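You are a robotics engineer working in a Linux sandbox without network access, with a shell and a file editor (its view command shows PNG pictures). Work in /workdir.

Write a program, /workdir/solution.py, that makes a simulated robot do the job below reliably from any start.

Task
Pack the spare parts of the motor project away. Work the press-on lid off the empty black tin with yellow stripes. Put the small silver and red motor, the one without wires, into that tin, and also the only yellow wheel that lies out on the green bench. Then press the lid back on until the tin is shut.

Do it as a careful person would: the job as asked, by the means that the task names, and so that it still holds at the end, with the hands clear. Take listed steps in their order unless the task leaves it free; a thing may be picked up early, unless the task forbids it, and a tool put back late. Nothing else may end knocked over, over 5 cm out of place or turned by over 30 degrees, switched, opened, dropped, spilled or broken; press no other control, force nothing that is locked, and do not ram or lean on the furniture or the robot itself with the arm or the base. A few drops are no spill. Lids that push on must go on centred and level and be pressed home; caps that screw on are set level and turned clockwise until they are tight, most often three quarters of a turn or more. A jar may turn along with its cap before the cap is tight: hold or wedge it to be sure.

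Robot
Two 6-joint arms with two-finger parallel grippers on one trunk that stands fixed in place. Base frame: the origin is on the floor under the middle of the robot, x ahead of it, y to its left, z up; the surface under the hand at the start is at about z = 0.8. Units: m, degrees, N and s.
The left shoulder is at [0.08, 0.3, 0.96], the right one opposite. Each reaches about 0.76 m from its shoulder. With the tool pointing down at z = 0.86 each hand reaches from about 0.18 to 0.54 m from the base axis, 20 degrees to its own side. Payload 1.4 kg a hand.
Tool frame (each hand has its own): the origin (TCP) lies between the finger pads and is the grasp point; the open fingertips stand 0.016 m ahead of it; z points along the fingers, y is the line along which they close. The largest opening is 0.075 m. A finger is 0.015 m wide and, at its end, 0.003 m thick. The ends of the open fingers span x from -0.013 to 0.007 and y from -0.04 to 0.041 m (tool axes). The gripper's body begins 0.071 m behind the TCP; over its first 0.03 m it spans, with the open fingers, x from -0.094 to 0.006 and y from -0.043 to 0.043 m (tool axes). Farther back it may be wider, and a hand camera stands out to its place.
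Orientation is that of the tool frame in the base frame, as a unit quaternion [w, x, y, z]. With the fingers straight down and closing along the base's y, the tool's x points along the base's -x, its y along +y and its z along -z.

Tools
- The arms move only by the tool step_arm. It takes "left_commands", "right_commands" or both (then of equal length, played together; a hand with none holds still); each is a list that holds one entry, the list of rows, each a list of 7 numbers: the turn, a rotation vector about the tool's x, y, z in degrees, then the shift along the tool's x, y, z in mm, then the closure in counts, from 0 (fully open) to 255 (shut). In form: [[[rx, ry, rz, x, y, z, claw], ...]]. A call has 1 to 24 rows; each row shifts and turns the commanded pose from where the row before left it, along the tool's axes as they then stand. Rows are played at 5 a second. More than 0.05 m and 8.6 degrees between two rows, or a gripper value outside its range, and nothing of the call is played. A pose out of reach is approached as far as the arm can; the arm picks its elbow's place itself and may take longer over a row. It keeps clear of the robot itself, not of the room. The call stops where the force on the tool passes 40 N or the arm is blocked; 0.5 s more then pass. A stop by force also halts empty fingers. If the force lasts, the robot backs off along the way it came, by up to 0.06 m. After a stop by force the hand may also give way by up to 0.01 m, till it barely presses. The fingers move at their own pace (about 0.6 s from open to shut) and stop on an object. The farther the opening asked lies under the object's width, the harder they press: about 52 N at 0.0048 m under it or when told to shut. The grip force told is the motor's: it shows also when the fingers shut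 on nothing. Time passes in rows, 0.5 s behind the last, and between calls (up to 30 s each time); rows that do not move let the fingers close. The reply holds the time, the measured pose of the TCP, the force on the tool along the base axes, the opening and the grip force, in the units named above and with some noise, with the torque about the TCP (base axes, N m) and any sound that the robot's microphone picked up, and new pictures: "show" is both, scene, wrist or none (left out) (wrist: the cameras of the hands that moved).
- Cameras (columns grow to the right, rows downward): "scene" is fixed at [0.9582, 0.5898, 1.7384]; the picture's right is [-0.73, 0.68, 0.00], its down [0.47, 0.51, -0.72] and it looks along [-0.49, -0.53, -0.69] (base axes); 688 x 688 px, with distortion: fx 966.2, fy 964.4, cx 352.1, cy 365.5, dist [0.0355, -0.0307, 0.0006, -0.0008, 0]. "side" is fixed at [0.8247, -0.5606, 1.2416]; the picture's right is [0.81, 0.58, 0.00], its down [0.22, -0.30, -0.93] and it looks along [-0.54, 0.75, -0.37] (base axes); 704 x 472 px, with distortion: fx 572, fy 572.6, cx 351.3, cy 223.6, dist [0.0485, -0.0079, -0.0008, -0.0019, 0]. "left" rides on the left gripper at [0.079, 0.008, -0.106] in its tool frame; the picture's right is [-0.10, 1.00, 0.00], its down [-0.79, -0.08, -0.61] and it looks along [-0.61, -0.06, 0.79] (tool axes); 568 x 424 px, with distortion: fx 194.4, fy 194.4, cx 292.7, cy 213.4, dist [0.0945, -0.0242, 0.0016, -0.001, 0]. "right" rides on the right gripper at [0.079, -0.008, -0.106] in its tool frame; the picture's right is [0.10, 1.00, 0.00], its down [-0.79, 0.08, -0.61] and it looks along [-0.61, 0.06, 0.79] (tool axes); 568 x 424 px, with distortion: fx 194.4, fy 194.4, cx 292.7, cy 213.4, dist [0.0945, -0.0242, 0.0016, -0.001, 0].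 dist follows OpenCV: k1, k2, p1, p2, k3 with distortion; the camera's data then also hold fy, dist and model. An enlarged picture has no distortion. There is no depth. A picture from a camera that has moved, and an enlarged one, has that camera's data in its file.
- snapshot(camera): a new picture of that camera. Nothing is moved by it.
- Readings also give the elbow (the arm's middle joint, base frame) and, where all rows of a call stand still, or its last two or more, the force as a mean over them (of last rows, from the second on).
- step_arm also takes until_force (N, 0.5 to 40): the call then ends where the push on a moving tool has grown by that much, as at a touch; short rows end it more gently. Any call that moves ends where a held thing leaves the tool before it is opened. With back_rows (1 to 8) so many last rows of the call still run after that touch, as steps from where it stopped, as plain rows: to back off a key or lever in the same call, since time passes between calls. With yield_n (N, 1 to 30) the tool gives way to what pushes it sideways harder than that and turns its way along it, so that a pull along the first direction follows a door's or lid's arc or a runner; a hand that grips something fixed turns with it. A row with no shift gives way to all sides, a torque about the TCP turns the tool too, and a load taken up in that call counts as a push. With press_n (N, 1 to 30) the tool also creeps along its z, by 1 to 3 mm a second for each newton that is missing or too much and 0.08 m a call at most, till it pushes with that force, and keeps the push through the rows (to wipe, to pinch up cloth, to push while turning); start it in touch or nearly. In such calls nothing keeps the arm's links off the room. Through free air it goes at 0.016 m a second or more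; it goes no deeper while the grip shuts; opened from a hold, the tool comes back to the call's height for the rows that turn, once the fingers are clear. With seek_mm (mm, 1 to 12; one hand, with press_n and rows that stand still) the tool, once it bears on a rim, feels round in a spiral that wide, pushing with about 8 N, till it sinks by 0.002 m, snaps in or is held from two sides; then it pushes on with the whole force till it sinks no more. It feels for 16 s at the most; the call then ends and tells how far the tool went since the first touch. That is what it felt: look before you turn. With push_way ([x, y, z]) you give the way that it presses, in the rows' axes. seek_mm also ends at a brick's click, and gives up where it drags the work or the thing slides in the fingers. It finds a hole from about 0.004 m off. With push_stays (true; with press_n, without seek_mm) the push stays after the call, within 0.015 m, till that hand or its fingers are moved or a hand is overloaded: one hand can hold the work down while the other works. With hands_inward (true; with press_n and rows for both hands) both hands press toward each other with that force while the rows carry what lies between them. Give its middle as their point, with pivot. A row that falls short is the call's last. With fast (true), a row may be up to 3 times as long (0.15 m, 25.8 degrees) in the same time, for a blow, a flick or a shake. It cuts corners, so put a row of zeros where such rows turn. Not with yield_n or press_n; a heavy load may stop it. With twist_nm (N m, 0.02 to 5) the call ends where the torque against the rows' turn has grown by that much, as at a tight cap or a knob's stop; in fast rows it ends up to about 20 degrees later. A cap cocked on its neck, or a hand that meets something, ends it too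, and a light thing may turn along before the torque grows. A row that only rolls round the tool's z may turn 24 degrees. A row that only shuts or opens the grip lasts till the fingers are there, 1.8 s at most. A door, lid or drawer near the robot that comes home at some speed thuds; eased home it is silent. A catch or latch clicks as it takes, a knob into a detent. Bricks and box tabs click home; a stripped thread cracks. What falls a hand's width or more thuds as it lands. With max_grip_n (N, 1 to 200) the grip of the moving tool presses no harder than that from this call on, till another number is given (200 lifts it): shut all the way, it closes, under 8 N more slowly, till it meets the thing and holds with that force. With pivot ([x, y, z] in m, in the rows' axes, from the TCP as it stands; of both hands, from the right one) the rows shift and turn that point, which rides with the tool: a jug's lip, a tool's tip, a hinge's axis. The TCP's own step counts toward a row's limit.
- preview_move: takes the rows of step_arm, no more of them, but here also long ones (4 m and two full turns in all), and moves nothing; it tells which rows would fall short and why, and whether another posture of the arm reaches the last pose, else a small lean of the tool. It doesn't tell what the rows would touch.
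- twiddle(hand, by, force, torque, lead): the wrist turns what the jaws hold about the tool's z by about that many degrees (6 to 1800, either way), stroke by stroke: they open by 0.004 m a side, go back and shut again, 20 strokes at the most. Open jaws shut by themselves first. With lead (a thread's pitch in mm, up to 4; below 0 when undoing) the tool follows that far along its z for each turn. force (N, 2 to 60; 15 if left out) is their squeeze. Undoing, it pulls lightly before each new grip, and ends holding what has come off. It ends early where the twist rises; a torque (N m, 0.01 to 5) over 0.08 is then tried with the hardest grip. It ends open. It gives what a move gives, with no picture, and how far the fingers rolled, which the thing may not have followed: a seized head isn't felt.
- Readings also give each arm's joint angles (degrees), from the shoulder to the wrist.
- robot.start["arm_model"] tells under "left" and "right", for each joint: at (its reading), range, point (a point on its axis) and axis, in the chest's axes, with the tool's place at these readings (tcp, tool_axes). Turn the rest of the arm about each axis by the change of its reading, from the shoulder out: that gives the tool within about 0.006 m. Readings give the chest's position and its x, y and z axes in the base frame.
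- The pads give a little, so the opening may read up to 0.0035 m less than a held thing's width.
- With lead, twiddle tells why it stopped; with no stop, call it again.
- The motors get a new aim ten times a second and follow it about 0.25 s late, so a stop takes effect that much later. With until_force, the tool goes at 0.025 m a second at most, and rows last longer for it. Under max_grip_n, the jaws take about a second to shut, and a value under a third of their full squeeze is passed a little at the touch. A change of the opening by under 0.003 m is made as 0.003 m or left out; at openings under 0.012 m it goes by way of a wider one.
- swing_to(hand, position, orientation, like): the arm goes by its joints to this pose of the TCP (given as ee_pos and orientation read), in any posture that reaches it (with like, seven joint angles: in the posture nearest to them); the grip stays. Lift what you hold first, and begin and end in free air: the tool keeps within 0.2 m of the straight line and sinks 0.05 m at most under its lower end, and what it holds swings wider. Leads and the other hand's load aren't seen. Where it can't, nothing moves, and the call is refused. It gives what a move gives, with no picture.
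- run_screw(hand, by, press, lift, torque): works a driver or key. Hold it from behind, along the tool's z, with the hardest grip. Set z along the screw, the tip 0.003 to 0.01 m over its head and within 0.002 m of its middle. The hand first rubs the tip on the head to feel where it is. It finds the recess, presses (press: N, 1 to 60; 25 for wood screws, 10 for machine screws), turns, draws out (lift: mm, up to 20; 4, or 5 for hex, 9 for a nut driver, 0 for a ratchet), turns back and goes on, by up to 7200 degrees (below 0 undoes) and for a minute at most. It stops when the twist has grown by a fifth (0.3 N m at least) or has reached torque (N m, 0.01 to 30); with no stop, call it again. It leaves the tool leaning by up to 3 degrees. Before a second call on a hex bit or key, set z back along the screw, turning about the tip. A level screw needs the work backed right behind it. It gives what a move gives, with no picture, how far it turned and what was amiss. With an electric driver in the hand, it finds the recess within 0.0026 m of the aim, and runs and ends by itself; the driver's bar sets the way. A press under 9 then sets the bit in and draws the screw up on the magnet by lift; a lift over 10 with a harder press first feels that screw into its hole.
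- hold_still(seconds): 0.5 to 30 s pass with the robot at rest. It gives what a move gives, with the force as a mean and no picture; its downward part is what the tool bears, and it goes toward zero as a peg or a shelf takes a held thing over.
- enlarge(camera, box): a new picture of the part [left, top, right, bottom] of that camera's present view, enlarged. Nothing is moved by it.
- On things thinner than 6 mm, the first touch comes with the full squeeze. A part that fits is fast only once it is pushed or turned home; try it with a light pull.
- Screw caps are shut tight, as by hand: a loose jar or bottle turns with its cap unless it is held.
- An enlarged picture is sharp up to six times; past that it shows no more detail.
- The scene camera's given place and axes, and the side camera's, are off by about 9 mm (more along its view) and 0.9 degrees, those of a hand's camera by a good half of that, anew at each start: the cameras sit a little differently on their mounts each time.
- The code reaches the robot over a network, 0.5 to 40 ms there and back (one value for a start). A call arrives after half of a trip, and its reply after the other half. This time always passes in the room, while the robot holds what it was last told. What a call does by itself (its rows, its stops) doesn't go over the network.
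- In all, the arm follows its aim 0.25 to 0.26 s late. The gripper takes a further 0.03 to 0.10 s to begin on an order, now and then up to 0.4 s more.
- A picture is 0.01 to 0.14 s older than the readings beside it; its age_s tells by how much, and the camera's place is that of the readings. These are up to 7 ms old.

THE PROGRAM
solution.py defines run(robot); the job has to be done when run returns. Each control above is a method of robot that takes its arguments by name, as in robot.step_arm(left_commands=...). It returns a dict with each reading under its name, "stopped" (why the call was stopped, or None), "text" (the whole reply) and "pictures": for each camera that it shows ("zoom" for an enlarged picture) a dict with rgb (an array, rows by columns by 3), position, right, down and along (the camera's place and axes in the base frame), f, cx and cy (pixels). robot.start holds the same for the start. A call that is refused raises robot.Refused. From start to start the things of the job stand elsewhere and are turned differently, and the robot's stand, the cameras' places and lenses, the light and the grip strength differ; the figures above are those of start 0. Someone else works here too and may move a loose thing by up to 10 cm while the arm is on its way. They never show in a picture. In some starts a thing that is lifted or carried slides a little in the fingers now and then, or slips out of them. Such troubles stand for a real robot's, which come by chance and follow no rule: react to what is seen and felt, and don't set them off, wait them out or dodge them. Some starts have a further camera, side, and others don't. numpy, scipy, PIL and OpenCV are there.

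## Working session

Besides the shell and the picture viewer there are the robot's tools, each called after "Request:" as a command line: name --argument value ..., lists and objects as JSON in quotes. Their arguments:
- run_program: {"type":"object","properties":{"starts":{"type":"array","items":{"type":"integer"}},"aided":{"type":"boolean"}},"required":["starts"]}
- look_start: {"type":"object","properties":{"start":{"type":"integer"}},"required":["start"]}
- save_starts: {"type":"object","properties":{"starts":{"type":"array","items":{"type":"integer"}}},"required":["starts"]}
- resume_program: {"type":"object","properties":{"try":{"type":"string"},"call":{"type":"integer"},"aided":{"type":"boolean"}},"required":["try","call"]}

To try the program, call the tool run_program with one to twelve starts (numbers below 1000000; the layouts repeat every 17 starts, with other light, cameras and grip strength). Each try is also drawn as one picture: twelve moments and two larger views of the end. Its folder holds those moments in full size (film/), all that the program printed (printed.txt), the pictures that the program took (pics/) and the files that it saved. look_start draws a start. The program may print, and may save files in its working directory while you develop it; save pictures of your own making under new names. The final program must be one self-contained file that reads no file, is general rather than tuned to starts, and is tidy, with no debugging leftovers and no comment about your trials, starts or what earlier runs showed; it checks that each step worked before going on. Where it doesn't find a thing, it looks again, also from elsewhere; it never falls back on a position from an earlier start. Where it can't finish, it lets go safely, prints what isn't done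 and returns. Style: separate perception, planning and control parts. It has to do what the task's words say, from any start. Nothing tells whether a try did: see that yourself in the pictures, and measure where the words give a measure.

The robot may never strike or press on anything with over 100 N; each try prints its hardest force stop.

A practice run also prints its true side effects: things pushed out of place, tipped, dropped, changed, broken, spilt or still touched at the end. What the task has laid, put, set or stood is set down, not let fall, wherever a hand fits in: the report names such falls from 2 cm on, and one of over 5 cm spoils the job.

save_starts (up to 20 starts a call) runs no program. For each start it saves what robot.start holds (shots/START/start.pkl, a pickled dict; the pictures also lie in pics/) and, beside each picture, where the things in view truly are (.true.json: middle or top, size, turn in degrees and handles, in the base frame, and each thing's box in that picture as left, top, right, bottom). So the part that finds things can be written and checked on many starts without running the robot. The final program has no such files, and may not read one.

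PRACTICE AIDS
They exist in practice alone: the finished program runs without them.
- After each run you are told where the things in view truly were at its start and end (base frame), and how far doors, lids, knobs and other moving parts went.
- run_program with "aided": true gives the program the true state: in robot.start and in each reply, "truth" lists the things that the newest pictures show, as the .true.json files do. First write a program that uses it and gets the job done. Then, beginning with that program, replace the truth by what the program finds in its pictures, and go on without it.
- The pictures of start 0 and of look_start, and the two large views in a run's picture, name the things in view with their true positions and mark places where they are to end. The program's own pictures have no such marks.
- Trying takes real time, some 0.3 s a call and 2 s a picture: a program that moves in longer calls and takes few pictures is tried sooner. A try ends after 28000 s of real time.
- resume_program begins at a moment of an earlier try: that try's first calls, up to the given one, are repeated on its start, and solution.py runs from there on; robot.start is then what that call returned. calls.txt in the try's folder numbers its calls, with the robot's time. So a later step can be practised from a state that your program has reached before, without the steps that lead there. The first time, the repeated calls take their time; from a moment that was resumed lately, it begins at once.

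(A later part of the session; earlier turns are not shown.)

View /tmp/a.png

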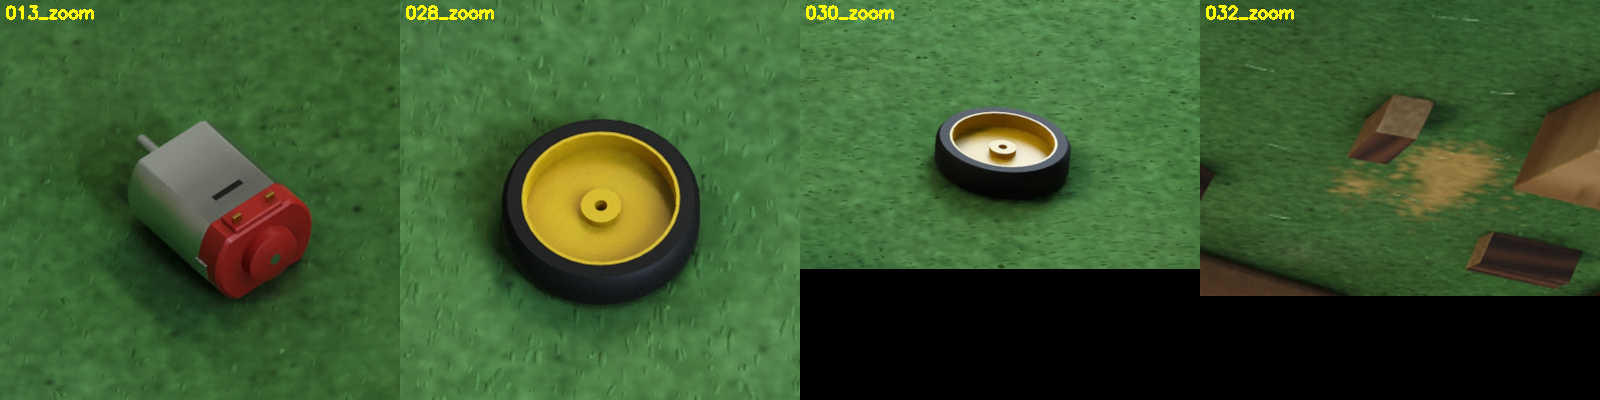

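```bash
cd /workdir; ls; ls runs; wc -l src/*.py dev/*.py; cat src/a_head.py src/b_see.py
```

```text
dev
pics
runs
shots
solution.py
src
start0
002_start0
003_start0
004_start0
005_start0
006_start4
007_start0
007_start13
007_start14
007_start3
007_start6
007_start7
008_start4
009_start0
010_start0
011_start0
012_start0
013_start0
014_start0
015_start0
016_start0
016_start4
017_start0
018_start0
019_start4
020_start0
020_start4
021_start0
022_start0
023_start4
024_start4
025_start0
026_start0
027_start0
   108 src/a_head.py
   473 src/b_see.py
   151 src/c_plan.py
   194 src/d_ctl.py
   430 src/e_job.py
    21 dev/arm.py
    40 dev/base.py
     9 dev/build.py
    80 dev/c0.py
    28 dev/debug.py
    21 dev/e1.py
    12 dev/e10.py
    27 dev/e11.py
     8 dev/e12.py
    13 dev/e2.py
    11 dev/e3.py
    17 dev/e4.py
    30 dev/e5.py
    16 dev/e6.py
    29 dev/e7.py
    17 dev/e8.py
    21 dev/e9.py
    31 dev/geo.py
    15 dev/ik.py
    13 dev/k.py
    15 dev/lib.py
    18 dev/mont.py
    10 dev/p0.py
    53 dev/p1.py
   234 dev/p2.py
    35 dev/p3.py
    30 dev/s2.py
    24 dev/s3.py
    30 dev/t_fing.py
    14 dev/t_fing2.py
    23 dev/t_obj.py
    18 dev/t_open.py
     9 dev/t_reach.py
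    50 dev/t_tin.py
    14 dev/t_wide.py
     8 dev/vis.py
    29 dev/x1.py
  2429 total
"""Pack the spare motor and the yellow wheel into the tin, and press its lid back on.

The arms' readings are too rough for this work, so every grip is steered by the hand's own camera,
which is first tied to the fingertips that it sees. Shapes are given in mm, all else in m, N and degrees.
"""
import itertools
from dataclasses import dataclass
from typing import Callable

import cv2
import numpy as np
from scipy.ndimage import gaussian_filter1d, map_coordinates
from scipy.spatial.transform import Rotation

MM = 1e-3
UP = np.array([0.0, 0.0, 1.0])
BENCH = 0.80


# ---------------------------------------------------------------- geometry

def unit(v):
    v = np.asarray(v, float)
    return v / np.linalg.norm(v, axis=-1, keepdims=True)


def turn(vector):
    return Rotation.from_rotvec(vector).as_matrix()


def turn_vector(matrix):
    return Rotation.from_matrix(matrix).as_rotvec()


def yawed(yaw):
    return turn(UP * np.radians(yaw))


def upright(axis):
    """The smallest rotation that takes the vertical to `axis`."""
    cross = np.cross(UP, unit(axis))
    sine = np.linalg.norm(cross)
    return np.eye(3) if sine < 1e-9 else turn(cross / sine * np.arctan2(sine, unit(axis)[2]))


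def heading(yaw):
    angle = np.radians(yaw)
    return np.stack([np.cos(angle), np.sin(angle), np.zeros_like(angle)], -1)


def bearing(vector):
    return np.degrees(np.arctan2(vector[1], vector[0]))


def apart(a, b):
    """The level distance between points."""
    return np.linalg.norm((np.asarray(a) - b)[..., :2], axis=-1)


def ring(radius, height, count=12):
    """Points of a level circle that is given in mm."""
    return (heading(np.arange(count) * 360 / count) * radius + UP * height) * MM


def bench_grid(x_range, y_range, step):
    x, y = np.meshgrid(np.arange(*x_range, step), np.arange(*y_range, step))
    return np.column_stack([x.ravel(), y.ravel(), np.full(x.size, BENCH)])


@dataclass
class Pose:
    p: np.ndarray
    R: np.ndarray

    def __matmul__(self, other):
        return Pose(self.p + self.R @ other.p, self.R @ other.R)

    def inverse(self):
        return Pose(-self.R.T @ self.p, self.R.T)

    def apply(self, points):
        return np.asarray(points, float) @ self.R.T + self.p

    def moved(self, shift=(0, 0, 0), spin=(0, 0, 0)):
        return Pose(self.p + np.asarray(shift, float), turn(spin) @ self.R)

    def toward(self, other, share):
        return self.moved((other.p - self.p) * share, turn_vector(other.R @ self.R.T) * share)

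    def angle_to(self, other):
        return np.degrees(np.linalg.norm(turn_vector(other.R @ self.R.T)))

    @property
    def axis(self):
        return self.R[:, 2]

    @property
    def lean(self):
        return np.degrees(np.arccos(np.clip(self.R[2, 2], -1, 1)))


IDENTITY = Pose(np.zeros(3), np.eye(3))


def standing(point):
    return Pose(np.array(point, float), np.eye(3))


# ---------------------------------------------------------------- perception: pictures and edge fitting

def given_pose(picture):
    axes = np.column_stack([picture["right"], picture["down"], picture["along"]])
    return Pose(np.array(picture["position"], float), Rotation.from_matrix(axes).as_matrix())


class View:
    """One picture, its camera, and maps of the colours that matter here."""

    def __init__(self, picture, pose=None):
        self.pose = pose or given_pose(picture)
        self.focal = np.array([picture["f"], picture.get("fy", picture["f"])])
        self.centre = np.array([picture["cx"], picture["cy"]])
        self.dist = np.asarray(picture.get("dist", np.zeros(5)), float)
        self.rgb = picture["rgb"]
        self.size = np.array(self.rgb.shape[1::-1])
        self.hidden = np.zeros(self.rgb.shape[:2], np.uint8)
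        red, green, blue = cv2.split(cv2.GaussianBlur(self.rgb.astype(np.float32), (0, 0), 0.8))
        total = red + green + blue + 45
        self.maps = {
            "bench": np.clip((green - np.maximum(red, blue)) / total / 0.2, 0, 1),
            "yellow": np.clip((np.minimum(red, green) - blue - 2 * np.maximum(green - red, 0)) / total / 0.1, 0, 1),
            "red": np.clip((red - green - 1.5 * np.abs(green - blue)) / total / 0.12, 0, 1),
            "warm": (red - blue) / 100,
            "light": total / 500,
        }
        self.maps["green"] = np.clip(self.maps["bench"] * 3 - 0.5, 0, 1)

    def depth(self, points):
        return (np.asarray(points, float) - self.pose.p) @ self.pose.axis

    def project(self, points):
        local = (np.asarray(points, float) - self.pose.p) @ self.pose.R
        depth = np.maximum(local[..., 2], 1e-3)
        x, y = local[..., 0] / depth, local[..., 1] / depth
        k1, k2, p1, p2, _ = self.dist
        r2 = np.minimum(x * x + y * y, 4.0)
        k = 1 + k1 * r2 + k2 * r2 * r2
        bent = [x * k + 2 * p1 * x * y + p2 * (r2 + 2 * x * x), y * k + p1 * (r2 + 2 * y * y) + 2 * p2 * x * y]
        return np.stack(bent, -1) * self.focal + self.centre

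    def ray(self, pixels):
        """Directions in the base frame, scaled to unit depth."""
        flat = (np.asarray(pixels, float).reshape(-1, 1, 2) - self.centre) / self.focal
        xy = cv2.undistortPoints(flat, np.eye(3), self.dist).reshape(np.shape(pixels))
        return np.concatenate([xy, np.ones_like(xy[..., :1])], -1) @ self.pose.R.T

    def on_level(self, pixels, height):
        rays = self.ray(pixels)
        return self.pose.p + rays * ((height - self.pose.p[2]) / rays[..., 2:])

    def scale(self, point):
        """Pixels per metre at a point."""
        return self.focal[0] / max(self.depth(point), 0.02)

    def shows(self, pixels, margin=2):
        inside = np.all((pixels > margin) & (pixels < self.size - 1 - margin), -1)
        column, row = np.moveaxis(np.clip(pixels, 0, self.size - 1).astype(int), -1, 0)
        return inside & (self.hidden[row, column] == 0)

    def sample(self, name, pixels):
        return map_coordinates(self.maps[name], [pixels[..., 1], pixels[..., 0]], order=1, mode="nearest")

    def colour(self, name, points):
        """A map's value where these points are seen; zero where they are out of sight."""
        pixels = self.project(points)
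        return self.sample(name, pixels) * self.shows(pixels)

    def hide(self, solids, margin=0.0):
        """Leave out the pixels that these convex solids may cover."""
        for corners in solids:
            corners = corners[self.depth(corners) > 0.01]
            if len(corners) > 2:
                hull = cv2.convexHull(np.clip(self.project(corners), -2e4, 2e4).astype(np.int32))
                cv2.fillConvexPoly(self.hidden, hull, 1)
                width = min(2 * margin * self.scale(corners.mean(0)), 200)
                cv2.polylines(self.hidden, [hull], True, 1, max(1, int(width)))


@dataclass
class Edge:
    """A model edge: points, their tangents, and the way in which the named map rises across it."""
    name: str
    points: np.ndarray
    tangents: np.ndarray
    rising: np.ndarray
    channel: str
    weight: float = 1.0

    def part(self, keep):
        return Edge(self.name, self.points[keep], self.tangents[keep], self.rising[keep], self.channel, self.weight)


@dataclass
class Fit:
    pose: Pose
    support: dict
    offset: np.ndarray = None

    def share(self, *names):
        """The share of these edges' points that were found where the model has them."""
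        found = np.concatenate([self.support.get(name, np.zeros(0)) for name in names])
        return found.mean() if len(found) >= 8 else 0.0

    @property
    def quality(self):
        return np.mean([self.share(name) for name in self.support] or [0.0])


def find_edge(view, pose, edge, reach):
    """Search across a model edge; gives its points, their image normals, where they were found, and how clearly."""
    pixels = view.project(pose.apply(edge.points))
    along = unit(view.project(pose.apply(edge.points + edge.tangents * 1e-4)) - pixels + 1e-12)
    normals = along[:, ::-1] * [1, -1]
    side = np.sum(normals * (view.project(pose.apply(edge.points + edge.rising * 1e-4)) - pixels), 1)
    normals *= np.where(side < 0, -1, 1)[:, None]
    keep = view.shows(pixels)
    pixels, normals, along = pixels[keep], normals[keep], along[keep]
    steps = np.arange(-int(reach) - 4, int(reach) + 4.1, 0.5)
    line = pixels[:, None] + steps[None, :, None] * normals[:, None]
    profile = np.mean([view.sample(edge.channel, line + k * along[:, None]) for k in (-1.5, 0, 1.5)], 0)
    slope = gaussian_filter1d(profile, 2.0, axis=1, order=1, mode="nearest") * 2
    score = slope * view.shows(line) * np.exp(-0.5 * (steps / (reach + 1)) ** 2) * (np.abs(steps) <= reach)
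    rows, best = np.arange(len(pixels)), np.clip(score.argmax(1), 1, len(steps) - 2)
    before, peak, after = (slope[rows, best + k] for k in (-1, 0, 1))
    fine = np.clip(0.5 * (before - after) / np.minimum(before - 2 * peak + after, -1e-9), -1, 1)
    found = pixels + (steps[best] + 0.5 * fine)[:, None] * normals
    clarity = np.clip(peak / 0.05 - 0.3, 0, 1) * (score[rows, best] > 0)
    return edge.points[keep], normals, found, clarity


def fit_model(view, model, guess, slack, reaches=(20, 12, 7, 4, 2.5)):
    """Fit a rigid edge model. `slack` is how far the pose may leave the guess: three shifts and three turns."""
    state, nudges, support = np.zeros(6), np.eye(6) * 1e-5, {}
    prior = 1 / np.square(slack)
    for reach in reaches:
        pose = guess.moved(state[:3], state[3:])
        edges = [e for e in model(pose.inverse().apply(view.pose.p)) if len(e.points)]
        matches = [find_edge(view, pose, e, reach) for e in edges]
        if sum(len(m[0]) for m in matches) < 12:
            return Fit(pose, {})
        points, normals, found, clarity = (np.concatenate(part) for part in zip(*matches))
        trust = clarity * np.concatenate([np.full(len(m[0]), e.weight) for e, m in zip(edges, matches)])

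        def misfit(x):
            return np.sum((view.project(guess.moved(x[:3], x[3:]).apply(points)) - found) * normals, 1)

        for spread in np.geomspace(reach, max(reach / 4, 0.6), 5):
            error = misfit(state)
            jacobian = np.column_stack([(misfit(state + d) - error) / 1e-5 for d in nudges])
            weights = trust / (1 + (error / spread) ** 2) ** 2 / (spread + 1) ** 2
            normal_matrix = jacobian.T @ (jacobian * weights[:, None]) + np.diag(prior)
            state -= np.linalg.solve(normal_matrix, jacobian.T @ (weights * error) + prior * state)
        good = (np.abs(misfit(state)) < 1.3) & (clarity > 0.2)
        parts = np.split(good, np.cumsum([len(m[0]) for m in matches])[:-1])
        support = {e.name: part for e, part in zip(edges, parts)}
    return Fit(guess.moved(state[:3], state[3:]), support)


def outlines(mask, least):
    contours, _ = cv2.findContours(mask.astype(np.uint8), cv2.RETR_EXTERNAL, cv2.CHAIN_APPROX_NONE)
    return [c[:, 0].astype(np.float32) for c in contours if len(c) >= 8 and cv2.contourArea(c) >= least]


def yellow_discs(view, radius):
    """Where level yellow discs of this radius (mm) would lie; tried at several strengths, since glare pales them."""
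    hue, saturation, value = cv2.split(cv2.cvtColor(cv2.GaussianBlur(view.rgb, (0, 0), 0.7), cv2.COLOR_RGB2HSV))
    yellow = (hue >= 13) & (hue <= 37) & (value > 50)
    found = []
    for outline in (c for level in (115, 80, 55, 35) for c in outlines(yellow & (saturation > level), 150)):
        if view.ray(outline)[:, 2].max() > -0.1:
            continue
        level = view.pose.p[2] - 0.1
        flat = (view.on_level(outline, level)[:, :2] / MM).astype(np.float32)
        centre, axes, _ = cv2.fitEllipse(flat)
        filled = cv2.contourArea(flat) / (np.pi / 4 * axes[0] * axes[1] + 1e-9)
        if min(axes) > 0.65 * max(axes) and 0.9 < filled < 1.1:
            way = np.array([centre[0] * MM, centre[1] * MM, level]) - view.pose.p
            breadth = np.ptp(flat @ unit(np.cross(UP, way) + 1e-9)[:2])
            middle = view.pose.p + way * 2 * radius / breadth
            if all(np.linalg.norm(middle - other) > 0.004 for other in found):
                found.append(middle)
    return found


# ---------------------------------------------------------------- perception: the things and their shapes

SHAPE = dict(dot=[10.86, 73.32], lid=[31.7, 74.5], rim=[36.2, 70.3], band=[35.55, 65.1], foot=[36.33, 5.0],
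             flank=[35.6, 0], mouth=[28.92, 66.9], dish=[12.1, 6.6], tyre=[14.6, 6.0], tread=[14.6, 1.0],
             loose_dot=[10.86, 1.8], loose_top=[31.7, 3.0], loose_foot=[31.7, 2.0])


def circle(name, channel, radial, axial=0.0, count=90, weight=1.0):
    """The level circle SHAPE[name]; the map rises `radial` outward and `axial` upward across it."""
    out = heading(np.arange(count) * 360 / count)
    return Edge(name, ring(*SHAPE[name], count), np.cross(UP, out), out * radial + UP * axial, channel, weight)


def far_half(edge, eye, sign=1):
    return edge.part(sign * np.sum((edge.points - eye)[:, :2] * edge.points[:, :2], 1) > 0)


def in_sight(edge, eye, cylinders):
    """The part of an edge that no upright cylinder (radius, bottom, top) hides from the eye."""
    keep = np.ones(len(edge.points), bool)
    way = eye - edge.points
    for radius, bottom, top in np.array(cylinders) * MM:
        ends = np.sort((np.array([bottom, top]) - edge.points[:, 2:]) / (way[:, 2:] + 1e-12), 1)
        low, high = np.clip(ends, 0, 1).T
        nearest = -np.sum(edge.points[:, :2] * way[:, :2], 1) / np.sum(way[:, :2] ** 2, 1)
        passing = edge.points[:, :2] + np.clip(nearest, low, high)[:, None] * way[:, :2]
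        keep &= (high <= low) | (np.linalg.norm(passing, axis=1) > radius)
    return edge.part(keep)


def sight_radius(edge, eye, height):
    """How far from the axis (mm) the lines of sight to an edge pass this height (mm)."""
    return apart(eye + (edge.points - eye) * ((height * MM - eye[2]) / (edge.points[:, 2:] - eye[2])), 0) / MM


def flanks(eye, radius, heights):
    """The two straight outlines of an upright cylinder."""
    spread = np.degrees(np.arccos(min(radius * MM / np.hypot(*eye[:2]), 1.0)))
    out = heading(bearing(eye) + np.repeat([-spread, spread], len(heights)))
    points = (out * radius + np.outer(np.tile(heights, 2), UP)) * MM
    return Edge("flank", points, np.tile(UP, (len(out), 1)), out, "bench", 0.5)


def tin_body(eye):
    collar = (37.5, 67.0, 71.0)
    return [
        circle("rim", "bench", 1, count=120),
        in_sight(circle("band", "warm", 0, -1), eye, [(35.0, 0, 69.5), (36.6, 68.0, 71.0)]),
        in_sight(circle("foot", "bench", 1, weight=0.5), eye, [(35.6, 4, 69), collar]),
        in_sight(flanks(eye, SHAPE["flank"][0], np.arange(10, 60, 2.0)), eye, [collar]),
    ]


def open_tin(eye):
    mouth = circle("mouth", "warm", -1)
    return tin_body(eye) + [mouth.part(sight_radius(mouth, eye, 71) < 32)]


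def shut_tin(eye):
    rim, *rest = tin_body(eye)
    lid = circle("lid", "bench", 1)
    return [in_sight(rim, eye, [(32.5, 71.5, 75.0)]), *rest, lid.part(sight_radius(lid, eye, 70) > 37.2),
            circle("dot", "warm", -1, count=60, weight=2.0)]


def loose_lid(eye):
    return [circle("loose_dot", "warm", -1, count=60, weight=2.0),
            far_half(circle("loose_top", "bench", 1), eye), far_half(circle("loose_foot", "bench", 1), eye, -1)]


def wheel(eye):
    return [circle("dish", "light", -1, count=60, weight=2.0),
            far_half(circle("tyre", "bench", 1), eye), far_half(circle("tread", "bench", 1), eye, -1)]


def lid_dot(_eye):
    return [circle("dot", "warm", -1, count=60)]


def fits_from(view, model, guesses, disc, lean=0.06):
    """Fits that start from the yellow discs near the first guess and from the guesses, best first."""
    radius, height = SHAPE[disc]
    discs = [Pose(middle - guesses[0].axis * height * MM, guesses[0].R) for middle in yellow_discs(view, radius)]
    seeds = [d for d in discs if np.linalg.norm(d.p - guesses[0].p) < 0.06][:2] + guesses
    fits = [fit_model(view, model, seed, [0.015] * 3 + [lean, lean, 1e-4]) for seed in seeds]
    return sorted((f for f in fits if f.pose.angle_to(guesses[0]) < 4 * np.degrees(lean)), key=lambda f: -f.quality)


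def inspect_tin(view, guesses):
    """The tin: shut, open (its fit then has a "mouth"), or with the lid lying askew on it (with an "offset")."""
    for fit in fits_from(view, shut_tin, guesses, "dot"):
        if fit.share("dot") > 0.7 and fit.share("rim") > 0.45 and fit.share("band", "flank") > 0.3:
            return fit
    for fit in fits_from(view, open_tin, guesses, "mouth"):
        hidden = len(fit.support.get("mouth", ())) < 25
        if fit.share("rim") > 0.45 and (fit.share("mouth") > 0.5 or hidden and fit.share("band") > 0.5):
            return fit
    for dot in fits_from(view, lid_dot, guesses, "dot", 0.02)[:1]:
        for body in fits_from(view, tin_body, guesses + [dot.pose], "dot")[:1]:
            offset = dot.pose.p - body.pose.p
            if dot.share("dot") > 0.7 and body.share("band") > 0.5 and np.linalg.norm(offset) < 0.03:
                return Fit(body.pose, {**body.support, **dot.support}, offset * [1, 1, 0])
    return None


def inspect_lid(view, guesses):
    fits = fits_from(view, loose_lid, guesses, "loose_dot", 0.1)
    return next((f for f in fits if f.share("loose_dot") > 0.6 and f.share("loose_top", "loose_foot") > 0.3), None)


def inspect_wheel(view, guesses):
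    for fit in fits_from(view, wheel, guesses, "dish"):
        dish, tyre = (view.colour("light", fit.pose.apply(ring(r, 6))).mean() for r in (8, 13.4))
        if fit.share("dish") > 0.6 and fit.share("tyre", "tread") > 0.4 and dish > 1.3 * tyre:
            return fit
    return None


def motor_slice(x):
    """The motor's cross-section, a circle with two flats; its x runs from the shaft to the red cap."""
    angles = np.radians([-50, -25, 0, 25, 50, 130, 155, 180, 205, 230])
    return np.column_stack([np.full(10, x), 10 * np.cos(angles), 7.6 + 10 * np.sin(angles)]) * MM


MOTOR_CAN = np.vstack([motor_slice(-12.5), motor_slice(7.5)])
MOTOR_CAP = np.vstack([motor_slice(7.5), motor_slice(12.5)])


def inspect_motor(view, guesses):
    """Match the motor's red cap and bare metal top as regions; its sides only mirror the bench."""
    return max(filter(None, (match_motor(view, guess) for guess in guesses)), key=lambda f: f.quality, default=None)


def match_motor(view, guess):
    pixels, zoom = 96, 1.3 / MM / view.scale(guess.p)
    corner = view.project(guess.p + UP * 0.008) - pixels / 2 / zoom
    warp = np.array([[zoom, 0, -zoom * corner[0]], [0, zoom, -zoom * corner[1]]])
    seen = 1 - view.hidden.astype(np.float32)
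    red, metal = (cv2.warpAffine(m * seen, warp, (pixels, pixels))
                  for m in (view.maps["red"], (1 - view.maps["green"]) * (1 - view.maps["red"])))
    if red.sum() < 25:
        return None

    def region(pose, corners):
        hull = cv2.convexHull(((view.project(pose.apply(corners)) - corner) * zoom * 16).astype(np.int32))
        return cv2.fillConvexPoly(np.zeros((pixels, pixels), np.uint8), hull, 255, cv2.LINE_AA, 4) / np.float32(255)

    def overlaps(pose):
        cap, top = region(pose, MOTOR_CAP), region(pose, MOTOR_CAN[MOTOR_CAN[:, 2] > 0.015])
        can = region(pose, MOTOR_CAN)
        if pose.inverse().apply(view.pose.p)[0] < 0.0075:
            cap = cap * (1 - can)
        return (np.minimum(cap, red).sum() / np.maximum(cap, red).sum(),
                (top * metal).sum() / (top.sum() + 1), (can * metal).sum() / (metal.sum() + 1))

    def score(pose):
        return np.dot(overlaps(pose), [2, 1, 0.5])

    patch = np.array([red.sum(0), red.sum(1)]) @ np.arange(pixels) / red.sum() / zoom + corner
    cap = view.on_level(patch, guess.p[2] + 0.012) - UP * 0.012
    best = max((Pose(cap - heading(yaw) * 0.010, yawed(yaw)) for yaw in range(0, 360, 15)), key=score)
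    away = unit(cap - view.pose.p) * np.linalg.norm(cap - view.pose.p) / 0.05
    level = score(best)
    for step in np.array([2, 1, 0.5, 0.25]) * MM:
        for _ in range(8):
            arm = best.R[:, 0] * 0.010
            moves = [(way * step, 0 * UP) for way in (best.R[:, 0], best.R[:, 1], away)]
            moves += [(-np.cross(UP, arm) * step * 60, UP * step * 60), (0 * UP, UP * step * 60)]
            trials = [best.moved(sign * shift, sign * spin) for shift, spin in moves for sign in (-1, 1)]
            scores = [score(trial) for trial in trials]
            if max(scores) <= level:
                break
            best, level = trials[np.argmax(scores)], max(scores)
    cap, top, alone = overlaps(best)
    fit = Fit(best, {"cap": np.full(8, cap), "top": np.full(8, top), "alone": np.full(8, alone)})
    right_size = 0.8 < view.depth(best.p) / view.depth(guess.p) < 1.25
    return fit if right_size and cap > 0.45 and top > 0.55 else None


@dataclass(frozen=True)
class Kind:
    """A thing of the job. `marks` are circles that bear its colour, `body` circles that lie within its outline."""
    name: str
    radius: float
    height: float
    colour: str
    marks: tuple
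    body: tuple
    inspect: Callable

    @property
    def middle(self):
        return UP * self.height / 2

    @property
    def bound(self):
        return np.hypot(self.radius, self.height / 2)


TIN = Kind("tin", 0.0365, 0.075, "yellow", ((4, 72), (36, 63)), ((30, 72), (30, 38), (30, 8)), inspect_tin)
LID = Kind("lid", 0.0355, 0.004, "yellow", ((4, 2),), ((14, 2), (26, 2)), inspect_lid)
WHEEL = Kind("wheel", 0.015, 0.007, "yellow", ((5, 6),), ((6, 6), (12, 5)), inspect_wheel)
MOTOR = Kind("motor", 0.017, 0.016, "red", ((10, 13),), ((3, 15),), inspect_motor)


def candidates(view, kind, places, count):
    """Those of the places where this picture most looks like the thing, best first."""
    places = places[view.shows(view.project(places + kind.middle))]
    marks = np.sort(view.colour(kind.colour, places[:, None] + np.vstack([ring(*m) for m in kind.marks])), 1)
    mark = marks[:, -2:].mean(1)
    places, mark = places[mark > 0.1], mark[mark > 0.1]
    body = view.project(places[:, None] + np.vstack([ring(*b) for b in kind.body]))
    solid = np.mean((1 - view.sample("green", body)) * np.where(view.shows(body), 1, 0.5), 1)
    sight = unit(places + kind.middle - view.pose.p)
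    across = unit(np.cross(sight, UP) + 1e-9)
    halo = ring((kind.bound + 0.008) / MM, 0, 16)[:, :2] @ np.stack([across, np.cross(sight, across)], 1)
    free = view.colour("green", (places + kind.middle)[:, None] + halo).mean(1)
    score = np.sqrt(mark) * solid ** 2 * free
    found = []
    while len(found) < count and score.max(initial=0) > 0.12:
        found.append(standing(places[score.argmax()]))
        score[apart(places, found[-1].p) < kind.bound + 0.01] = 0
    return found


def recognise(view, kind, guess):
    """The thing's fit in a close view of about the right place, or None."""
    span = (-kind.bound - 0.015, kind.bound + 0.015)
    places = bench_grid(span, span, 0.002) - UP * BENCH + guess.p
    others = [c for c in candidates(view, kind, places, 1) if apart(c.p, guess.p) > 0.002]
    return kind.inspect(view, [guess] + others)


def looks_bare(view, places, radius):
    """For each place, whether the bench is seen bare this far round it."""
    disc = np.vstack([ring(r, 0, int(r) + 1) for r in np.arange(0, radius / MM + 1, 6)])
    return (view.colour("green", places[:, None] + disc) > 0.3).mean(1) > 0.99


# ---------------------------------------------------------------- perception: the hand's own fingers

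TIP = np.array([0.0, 0.0, 0.016])
FINGER_SECTIONS = ((0, -5, 2.7), (24, -31, 7), (43, -51, 14), (55, -72, 19), (62, -95, 21))


def finger_solids(width):
    """Each finger's corners in the tool frame, from its sections (back from the tip, far edge, thickness)."""
    return [np.array([[x, side * (width / MM / 2 + y), 16 - back] for back, far, thick in FINGER_SECTIONS
                      for x in (6, far) for y in (0, thick)]) * MM for side in (-1, 1)]


def fingertips(width):
    def model(_eye):
        back, edges = np.arange(2.0, 20.0, 0.75), []
        for name, side in (("minus", -1), ("plus", 1)):
            outer = [[6.0, side * (width / MM / 2 + 2.67 + 0.18 * b), 16 - b] for b in back]
            apex = [[6.0, side * (width / MM / 2 + y), 15.6] for y in np.linspace(1.3, 1.9, 8)]
            edges += [Edge(name, np.array(outer) * MM, np.tile([0, side * 0.18, -1.0], (len(outer), 1)),
                           np.tile([0, side, 0.0], (len(outer), 1)), "bench"),
                      Edge(name + " tip", np.array(apex) * MM, np.tile([0, 1.0, 0], (8, 1)), np.tile(UP, (8, 1)), "bench")]
        return edges
    return model


def find_fingertips(view, tool, width):
    """The tool's pose as this hand's camera sees it against the bench, or None."""
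    grid = np.stack(np.meshgrid(*[np.arange(-45, 46)] * 2), -1).reshape(-1, 2)
    rays = []
    for side in (-1, 1):
        y = side * (width / MM / 2 + np.array([1.6, 2.0, 2.4, 2.8, 3.5, 1.6, 3.8, 4.4, 5.0, 6.2, -1.0]))
        z = [14.8, 13.0, 10.0, 6.0, 0.0, 17.2, 15.0, 11.0, 7.0, 0.0, 16.5]
        probes = view.project(tool.apply(np.column_stack([np.full(11, 6.0), y, z]) * MM))
        bench = np.minimum(view.sample("bench", probes[None] + grid[:, None]), 0.6)
        best = np.argmax(bench @ [-2, -1, -1, -1, -1, 2, 1, 1, 1, 0.5, 0.5])
        rays.append(unit(view.ray(probes[0] + grid[best])))
    normal = unit(np.cross(*rays))
    across = unit(tool.R[:, 1] - normal * (normal @ tool.R[:, 1]))
    axes = turn(np.cross(tool.R[:, 1], across)) @ tool.R
    feet = [ray / np.linalg.norm(ray - across * (ray @ across)) for ray in rays]
    distance = (width + 3.2 * MM) / max((feet[1] - feet[0]) @ across, 1e-3)
    middle = view.pose.p + distance * (feet[0] + feet[1]) / 2
    guess = Pose(middle - axes @ np.array([6.0, 0, 14.8]) * MM, axes)
    fit = fit_model(view, fingertips(width), guess, [0.01] * 3 + [0.005] * 3, (7, 4, 2.5))
    trusted = all(fit.share(name) > 0.6 for name in ("minus", "plus", "minus tip", "plus tip"))
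    return fit.pose if trusted and np.linalg.norm(fit.pose.p - tool.p) < 0.02 else None
```

```bash
cd /workdir; cat src/c_plan.py src/d_ctl.py
```

```text
# ---------------------------------------------------------------- planning

HOVER = 0.115
TIN_TOP = 0.071
ANY_YAW = tuple((yaw, 0) for yaw in range(-180, 180, 10))
LENGTHWISE = tuple((yaw + off, 0.4 * abs(off)) for yaw in (0, 180) for off in (0, -10, 10, -20, 20))


class Links:
    """One arm's kinematics. Joints, in radians: swivel, shoulder, elbow, wrist pitch, wrist yaw, roll."""
    REACH_OUT, UPPER, LOWER, WRIST, HAND, CRANK = 0.02, 0.264, 0.2522, 0.074, 0.1662, 0.044

    def __init__(self, base):
        self.base = np.array(base, float)

    def forward(self, joints):
        """The tool's pose, and its Jacobian (shift, turn)."""
        swivel, shoulder, elbow, pitch, yaw, roll = joints
        out = heading(np.degrees(swivel))
        across = np.cross(UP, out)
        upper, lower, wrist = (np.sin(a) * out + np.cos(a) * UP for a in np.cumsum([shoulder, elbow, pitch]))
        pivots = self.base + np.cumsum([0 * UP, self.REACH_OUT * out, self.UPPER * upper, self.LOWER * lower,
                                        self.WRIST * wrist, 0 * UP], 0)
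        z = np.cos(yaw) * wrist + np.sin(yaw) * across
        yaw_axis = np.cross(wrist, across)
        x = -turn(-z * roll) @ yaw_axis
        tcp = pivots[-1] + self.HAND * z + self.CRANK * x
        axes = np.array([UP, across, across, across, yaw_axis, -z])
        return Pose(tcp, np.column_stack([x, np.cross(z, x), z])), np.hstack([np.cross(axes, tcp - pivots), axes]).T

    def solve(self, pose):
        """The joints for a tool pose; beyond reach, those of the stretched arm."""
        x, _, z = pose.R.T
        wrist = pose.p - self.HAND * z - self.CRANK * x - self.base
        swivel = np.arctan2(wrist[1], wrist[0])
        out = np.array([np.cos(swivel), np.sin(swivel), 0])
        slope = np.arctan2(z @ out, z[2]) % (2 * np.pi)
        yaw_axis = np.sin(slope) * UP - np.cos(slope) * out
        radius = wrist @ out - self.REACH_OUT - self.WRIST * np.sin(slope)
        height = wrist[2] - self.WRIST * np.cos(slope)
        bend = (radius ** 2 + height ** 2 - self.UPPER ** 2 - self.LOWER ** 2) / (2 * self.UPPER * self.LOWER)
        elbow = np.arccos(np.clip(bend, -1, 1))
        shoulder = np.arctan2(radius, height) - np.arctan2(self.LOWER * np.sin(elbow), self.UPPER + self.LOWER * np.cos(elbow))
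        yaw = np.arcsin(z[1] * out[0] - z[0] * out[1])
        roll = np.arctan2(np.cross(yaw_axis, x) @ z, -yaw_axis @ x)
        return np.array([swivel, shoulder, elbow, slope - shoulder - elbow, yaw, roll])

    def margin(self, pose):
        """Degrees to spare before a joint's limit, or before the arm is too straight to be steered."""
        _, _, elbow, pitch, yaw, roll = np.degrees(self.solve(pose))
        return min(86 - abs(pitch - 13.75), 78 - abs(yaw), 114 - abs(roll), 0.7 * (elbow - 25), 158 - elbow)


def on_bench(thing):
    return Pose(np.array([*thing.p[:2], BENCH]), thing.R)


def tool_axes(yaw, tilt):
    """Fingers down, leaning by `tilt` toward the heading `yaw`; the hand's camera trails behind them."""
    return Rotation.from_euler("yz", [-tilt, yaw], degrees=True).as_matrix() @ np.diag([-1.0, 1, -1])


@dataclass
class Stance:
    """How a hand stands to a thing, in the thing's own frame."""
    yaw: float
    tilt: float
    ahead: float = 0.0
    merit: float = 0.0

    def over(self, thing, height):
        """The tool's pose with the fingertips this high over the thing's foot, and `ahead` of its middle."""
        axes = tool_axes(self.yaw, self.tilt)
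        return thing @ Pose(heading(self.yaw) * self.ahead + UP * height - axes @ TIP, axes)

    @property
    def heel(self):
        """How far the lowest corner of the fingertips lies under their middle."""
        return 0.006 * abs(np.sin(np.radians(self.tilt)))


CAMERA = np.array([0.079, 0.0, -0.106])


def finger_points(width):
    sections = np.array(FINGER_SECTIONS)
    points = []
    for back in np.arange(0, 63, 2.0):
        far, thick = (np.interp(back, sections[:, 0], sections[:, k]) for k in (1, 2))
        points += [[x, side * (width / MM / 2 + y), 16 - back]
                   for x in np.linspace(far, 6, 5) for y in (0, thick) for side in (-1, 1)]
    return np.array(points) * MM


def hand_points(width):
    """Points on the fingers, the gripper's body, the camera and its line of sight, in the tool frame."""
    body = itertools.product(np.linspace(-0.095, 0.006, 5), np.linspace(-0.043, 0.043, 4), [-0.066])
    camera = CAMERA + np.array(list(itertools.product([-0.02, 0.02], repeat=3)))
    return np.vstack([finger_points(width), list(body), camera, np.linspace(TIP, CAMERA, 14)])


def clearance(points, obstacles):
    """The least distance from the points to upright things, given as (kind, pose)."""
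    gaps = [np.maximum(apart(points, pose.p) - kind.radius, points[:, 2] - BENCH - kind.height).min()
            for kind, pose in obstacles]
    return min(gaps, default=1.0)


def choose_stance(links, thing, height, tilts, yaws=ANY_YAW, width=0.075, obstacles=(), ahead=0.0):
    """The stance with most room for the joints and the hand, or None.

    The first tilt is the one preferred; each yaw comes with a cost.
    """
    thing = on_bench(thing)
    points, best = hand_points(width), None
    outward = unit((thing.p - links.base) * [1, 1, 0])
    for (yaw, cost), tilt in itertools.product(yaws, tilts):
        stance = Stance(yaw, tilt, ahead)
        low = stance.over(thing, height)
        margin = min(links.margin(low), links.margin(stance.over(thing, HOVER)))
        if margin < 0:
            continue
        room = clearance(low.apply(points), obstacles)
        stance.merit = (min(margin, 18) + min(room / MM, 25) - 0.6 * abs(tilt - tilts[0]) - cost
                        + 3 * outward @ thing.R @ heading(yaw))
        if room > 0.003 and (best is None or stance.merit > best.merit):
            best = stance
    return best


def deepest_entry(tilt, width, mouth=0.031):
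    """How deep fingers this wide apart get into the tin, and how far past its middle their tips then are."""
    points = (finger_points(width) - TIP) @ tool_axes(0, tilt).T
    for depth in np.arange(0.060, 0.010, -0.001):
        inside = points[points[:, 2] < depth]
        ahead = min(np.arange(-0.008, 0.0081, 0.001), key=lambda x: apart(inside, [-x, 0, 0]).max())
        if apart(inside, [-ahead, 0, 0]).max() < mouth:
            return depth, ahead
    return 0.010, 0.0


def rank_spots(near, obstacles, bases, room):
    """Places on the bench with this much room round them and in easy reach from these shoulders, nearest first."""
    spots = bench_grid((0.28, 0.56), (-0.42, 0.43), 0.02)
    for kind, pose in obstacles:
        spots = spots[apart(spots, pose.p) > kind.radius + room]
    for base in bases:
        spots = spots[(apart(spots, base) > 0.29) & (apart(spots, base) < 0.50)]
    return spots[np.argsort(apart(spots, near) + np.max([apart(spots, base) for base in bases], 0))]


# ---------------------------------------------------------------- control

class Setback(Exception):
    """Something did not go as planned; the step is to be taken up afresh."""


def close_up(robot, camera, view, point, half):
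    """An enlarged picture of what lies within `half` of a point, or None if that is outside the view."""
    pixel = view.project(point)
    if view.depth(point) < 0.03 or np.any(pixel < 0) or np.any(pixel > view.size):
        return None
    span = np.minimum(half * view.scale(point) / view.size.min(), 0.5) * view.size
    corner = np.clip(pixel - span, 0, view.size - 2 * span)
    return robot.enlarge(camera=camera, box=[int(v) for v in (*corner, *(corner + 2 * span))])["pictures"]["zoom"]


class Arm:
    """One arm with its gripper and camera.

    The joints are soft and stick, so each is aimed beyond its goal: by its `PLAY` in the way that it
    last went, by a learnt `trim` for its sag, and by what it takes to push with a wanted force.
    """
    PLAY = np.radians([0.22, 0.55, 0.25, 0.2, 0.15, 0.2])
    MOST_TRIM = np.radians([1.5, 2.0, 2.0, 3.0, 3.0, 3.0])
    STIFFNESS = np.array([80.0, 80.0, 80.0, 10.0, 10.0, 10.0])
    FULL_WIDTH = 0.075

    def __init__(self, robot, side):
        self.robot, self.side, self.reply = robot, side, robot.start
        self.outward = 1 if side == "left" else -1
        self.links = Links(np.array(robot.start["chest position"]) + [0.06, 0.3 * self.outward, 0])
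        self.skew = IDENTITY
        self.mount = IDENTITY
        self.trim = np.zeros(6)
        self.claw = 0
        self.sounds = ""
        self.load, self.load_pose = None, IDENTITY
        self._restart_from_reading()
        picture = robot.snapshot(camera=side)["pictures"][side]
        self.lens = View(picture)
        self.eye = self.reading.inverse() @ given_pose(picture)

    # -- readings

    @property
    def reading(self):
        w, x, y, z = self.reply[self.side + "_orientation"]
        return Pose(np.array(self.reply[self.side + "_ee_pos"], float), Rotation.from_quat([x, y, z, w]).as_matrix())

    @property
    def pose(self):
        """The tool's pose, with the lean taken out that level things have shown its reading to have."""
        return self.reading @ self.skew

    @property
    def tip(self):
        return self.pose.apply(TIP)

    @property
    def width(self):
        return self.reply[self.side + "_width"]

    # -- motion

    def _restart_from_reading(self):
        self.aim = self.reading
        self.joints = self.links.solve(self.aim)
        self.wanted, self.sense = self.joints, np.zeros(6)

    def _solve(self, pose):
        return self.links.solve(pose @ self.skew.inverse())

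    def _rows_to(self, target):
        count = int(max(np.linalg.norm(target.p - self.aim.p) / 0.045, self.aim.angle_to(target) / 8)) + 1
        poses = [self.aim.toward(target, k / count) for k in range(count + 1)]
        self.aim = target
        steps = [a.inverse() @ b for a, b in zip(poses, poses[1:])]
        return [[*np.degrees(turn_vector(s.R)).tolist(), *(s.p / MM).tolist(), self.claw] for s in steps]

    def _send(self, rows, **options):
        for first in range(0, len(rows), 24):
            self.reply = self.robot.step_arm(**{self.side + "_commands": [rows[first:first + 24]]}, **options)
            self.sounds += str(self.reply.get("heard") or "")
            head = self.reply["text"].split("time_s")[0].strip()  #D
            if head: dbg("TEXT", head[:300])  #D
            if self.reply["stopped"]:
                self._restart_from_reading()
                raise Setback(f"the {self.side} arm was stopped: {self.reply['stopped']}")

    def _follow(self, path, pushes=None):
        rows = []
        for joints, push in zip(path, pushes if pushes is not None else np.zeros(len(path))):
            wanted = joints + self.trim - self.links.forward(joints)[1][2] * push / self.STIFFNESS
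            self.sense = np.where(np.abs(wanted - self.wanted) > 2e-4, np.sign(wanted - self.wanted), self.sense)
            self.joints, self.wanted = joints, wanted
            rows += self._rows_to(self.links.forward(wanted + self.PLAY * self.sense)[0])
        self._send(rows)

    def travel(self, target):
        """Go by the joints, easing in and out, through free air."""
        start, end = self.joints, self._solve(target)
        count = int(max(np.linalg.norm(target.p - self.pose.p) / 0.022, np.degrees(np.abs(end - start)).max() / 4)) + 2
        self._follow([start + (end - start) * (1 - np.cos(np.pi * k / count)) / 2 for k in range(1, count + 1)])

    def slide(self, target, step=0.010):
        """Go in a straight line."""
        start = self.links.forward(self.joints)[0] @ self.skew
        count = int(max(np.linalg.norm(target.p - start.p) / step, start.angle_to(target) / 4)) + 1
        self._follow([self._solve(start.toward(target, k / count)) for k in range(1, count + 1)])

    def place(self, target, tolerance=0.0015):
        """Go in a straight line through free air, and correct until the reading agrees."""
        self.slide(target)
        for k in range(8):
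            error = target.apply(TIP) - self.tip
            jacobian = self.links.forward(self.joints)[1]
            if self.pose.angle_to(target) > 0.7:
                change = np.linalg.solve(jacobian, [*(target.p - self.pose.p), *turn_vector(target.R @ self.pose.R.T)])
            elif np.abs(error).max() > tolerance:
                change = np.append(np.linalg.solve(jacobian[:3, :3], error), np.zeros(3))
            else:
                break
            self.trim = np.clip(self.trim + 0.8 * change, -self.MOST_TRIM, self.MOST_TRIM)
            self._follow([self.joints])
        STATS.append((k, np.abs(error).max() / MM, tolerance / MM))  #D

    def rise(self, height=HOVER, step=0.012):
        """Lift the fingertips straight up to this height over the bench, or as near to it as is within reach."""
        for lift in np.arange(BENCH + height - self.tip[2], 0.003, -0.005):
            target = self.pose.moved(UP * lift)
            if self.links.margin(target) > -10:
                return self.slide(target, step)

    def touch_down(self, target, overshoot=0.016):
        """Sink toward the target until something bears the hand; gives the fingertips' height there."""
        for depth in np.arange(0.004, overshoot + 0.001, 0.003):
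            goal = target.moved(-UP * depth)
            self.slide(goal, 0.004)
            if self.pose.p[2] - goal.p[2] > 0.0028:
                self.slide(target.moved(UP * (self.pose.p[2] - target.p[2] - 0.0015)))
                return self.tip[2]
        raise Setback("the hand met nothing where it should have")

    def push_down(self, force):
        """Bear straight down on what the fingertips stand on."""
        self._follow([self.joints] * 5, [force * 0.6, force * 0.8, force, force, force])

    def grip(self, width, force=200):
        self.claw = int(np.clip(round(255 * (1 - width / self.FULL_WIDTH)), 0, 255))
        self._send([[0, 0, 0, 0, 0, 0, self.claw]] * 3, max_grip_n=force)

    # -- the camera

    @property
    def camera(self):
        return (self.pose @ self.eye @ self.mount).p

    def _view(self, picture):
        view = View(picture, self.pose @ self.reading.inverse() @ given_pose(picture) @ self.mount)
        view.hide([self.pose.apply(solid) for solid in finger_solids(self.width)], 0.001)
        return view

    def hide_load(self, view):
        if self.load:
            radius, height = self.load.radius / MM, self.load.height / MM
            view.hide([(self.pose @ self.load_pose).apply(np.vstack([ring(radius, -2, 24), ring(radius, height, 24)]))])

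    def _enlarge(self, point, half):
        self.lens.pose = self.pose @ self.eye @ self.mount
        return close_up(self.robot, self.side, self.lens, point, half)

    def wide_view(self):
        return self._view(self.robot.snapshot(camera=self.side)["pictures"][self.side])

    def close_view(self, point, half):
        picture = self._enlarge(point, half)
        return picture and self._view(picture)

    def calibrate(self):
        """Tie the camera to the fingertips; they have to be open, with bare bench behind them."""
        self.mount = IDENTITY
        view = View(self._enlarge(self.pose.apply([0.006, 0, 0.005]), 0.04))
        seen = find_fingertips(view, self.reading, self.width)
        if seen is not None:
            self.mount = view.pose.inverse() @ self.reading @ seen.inverse() @ view.pose
        return seen is not None

    def level_by(self, thing):
        """Correct the tool's lean by a thing that is known to stand level; gives that thing's corrected pose."""
        before = self.pose
        self.skew = Pose(np.zeros(3), self.reading.R.T @ upright(thing.axis).T @ before.R)
        return self.pose @ before.inverse() @ thing
```

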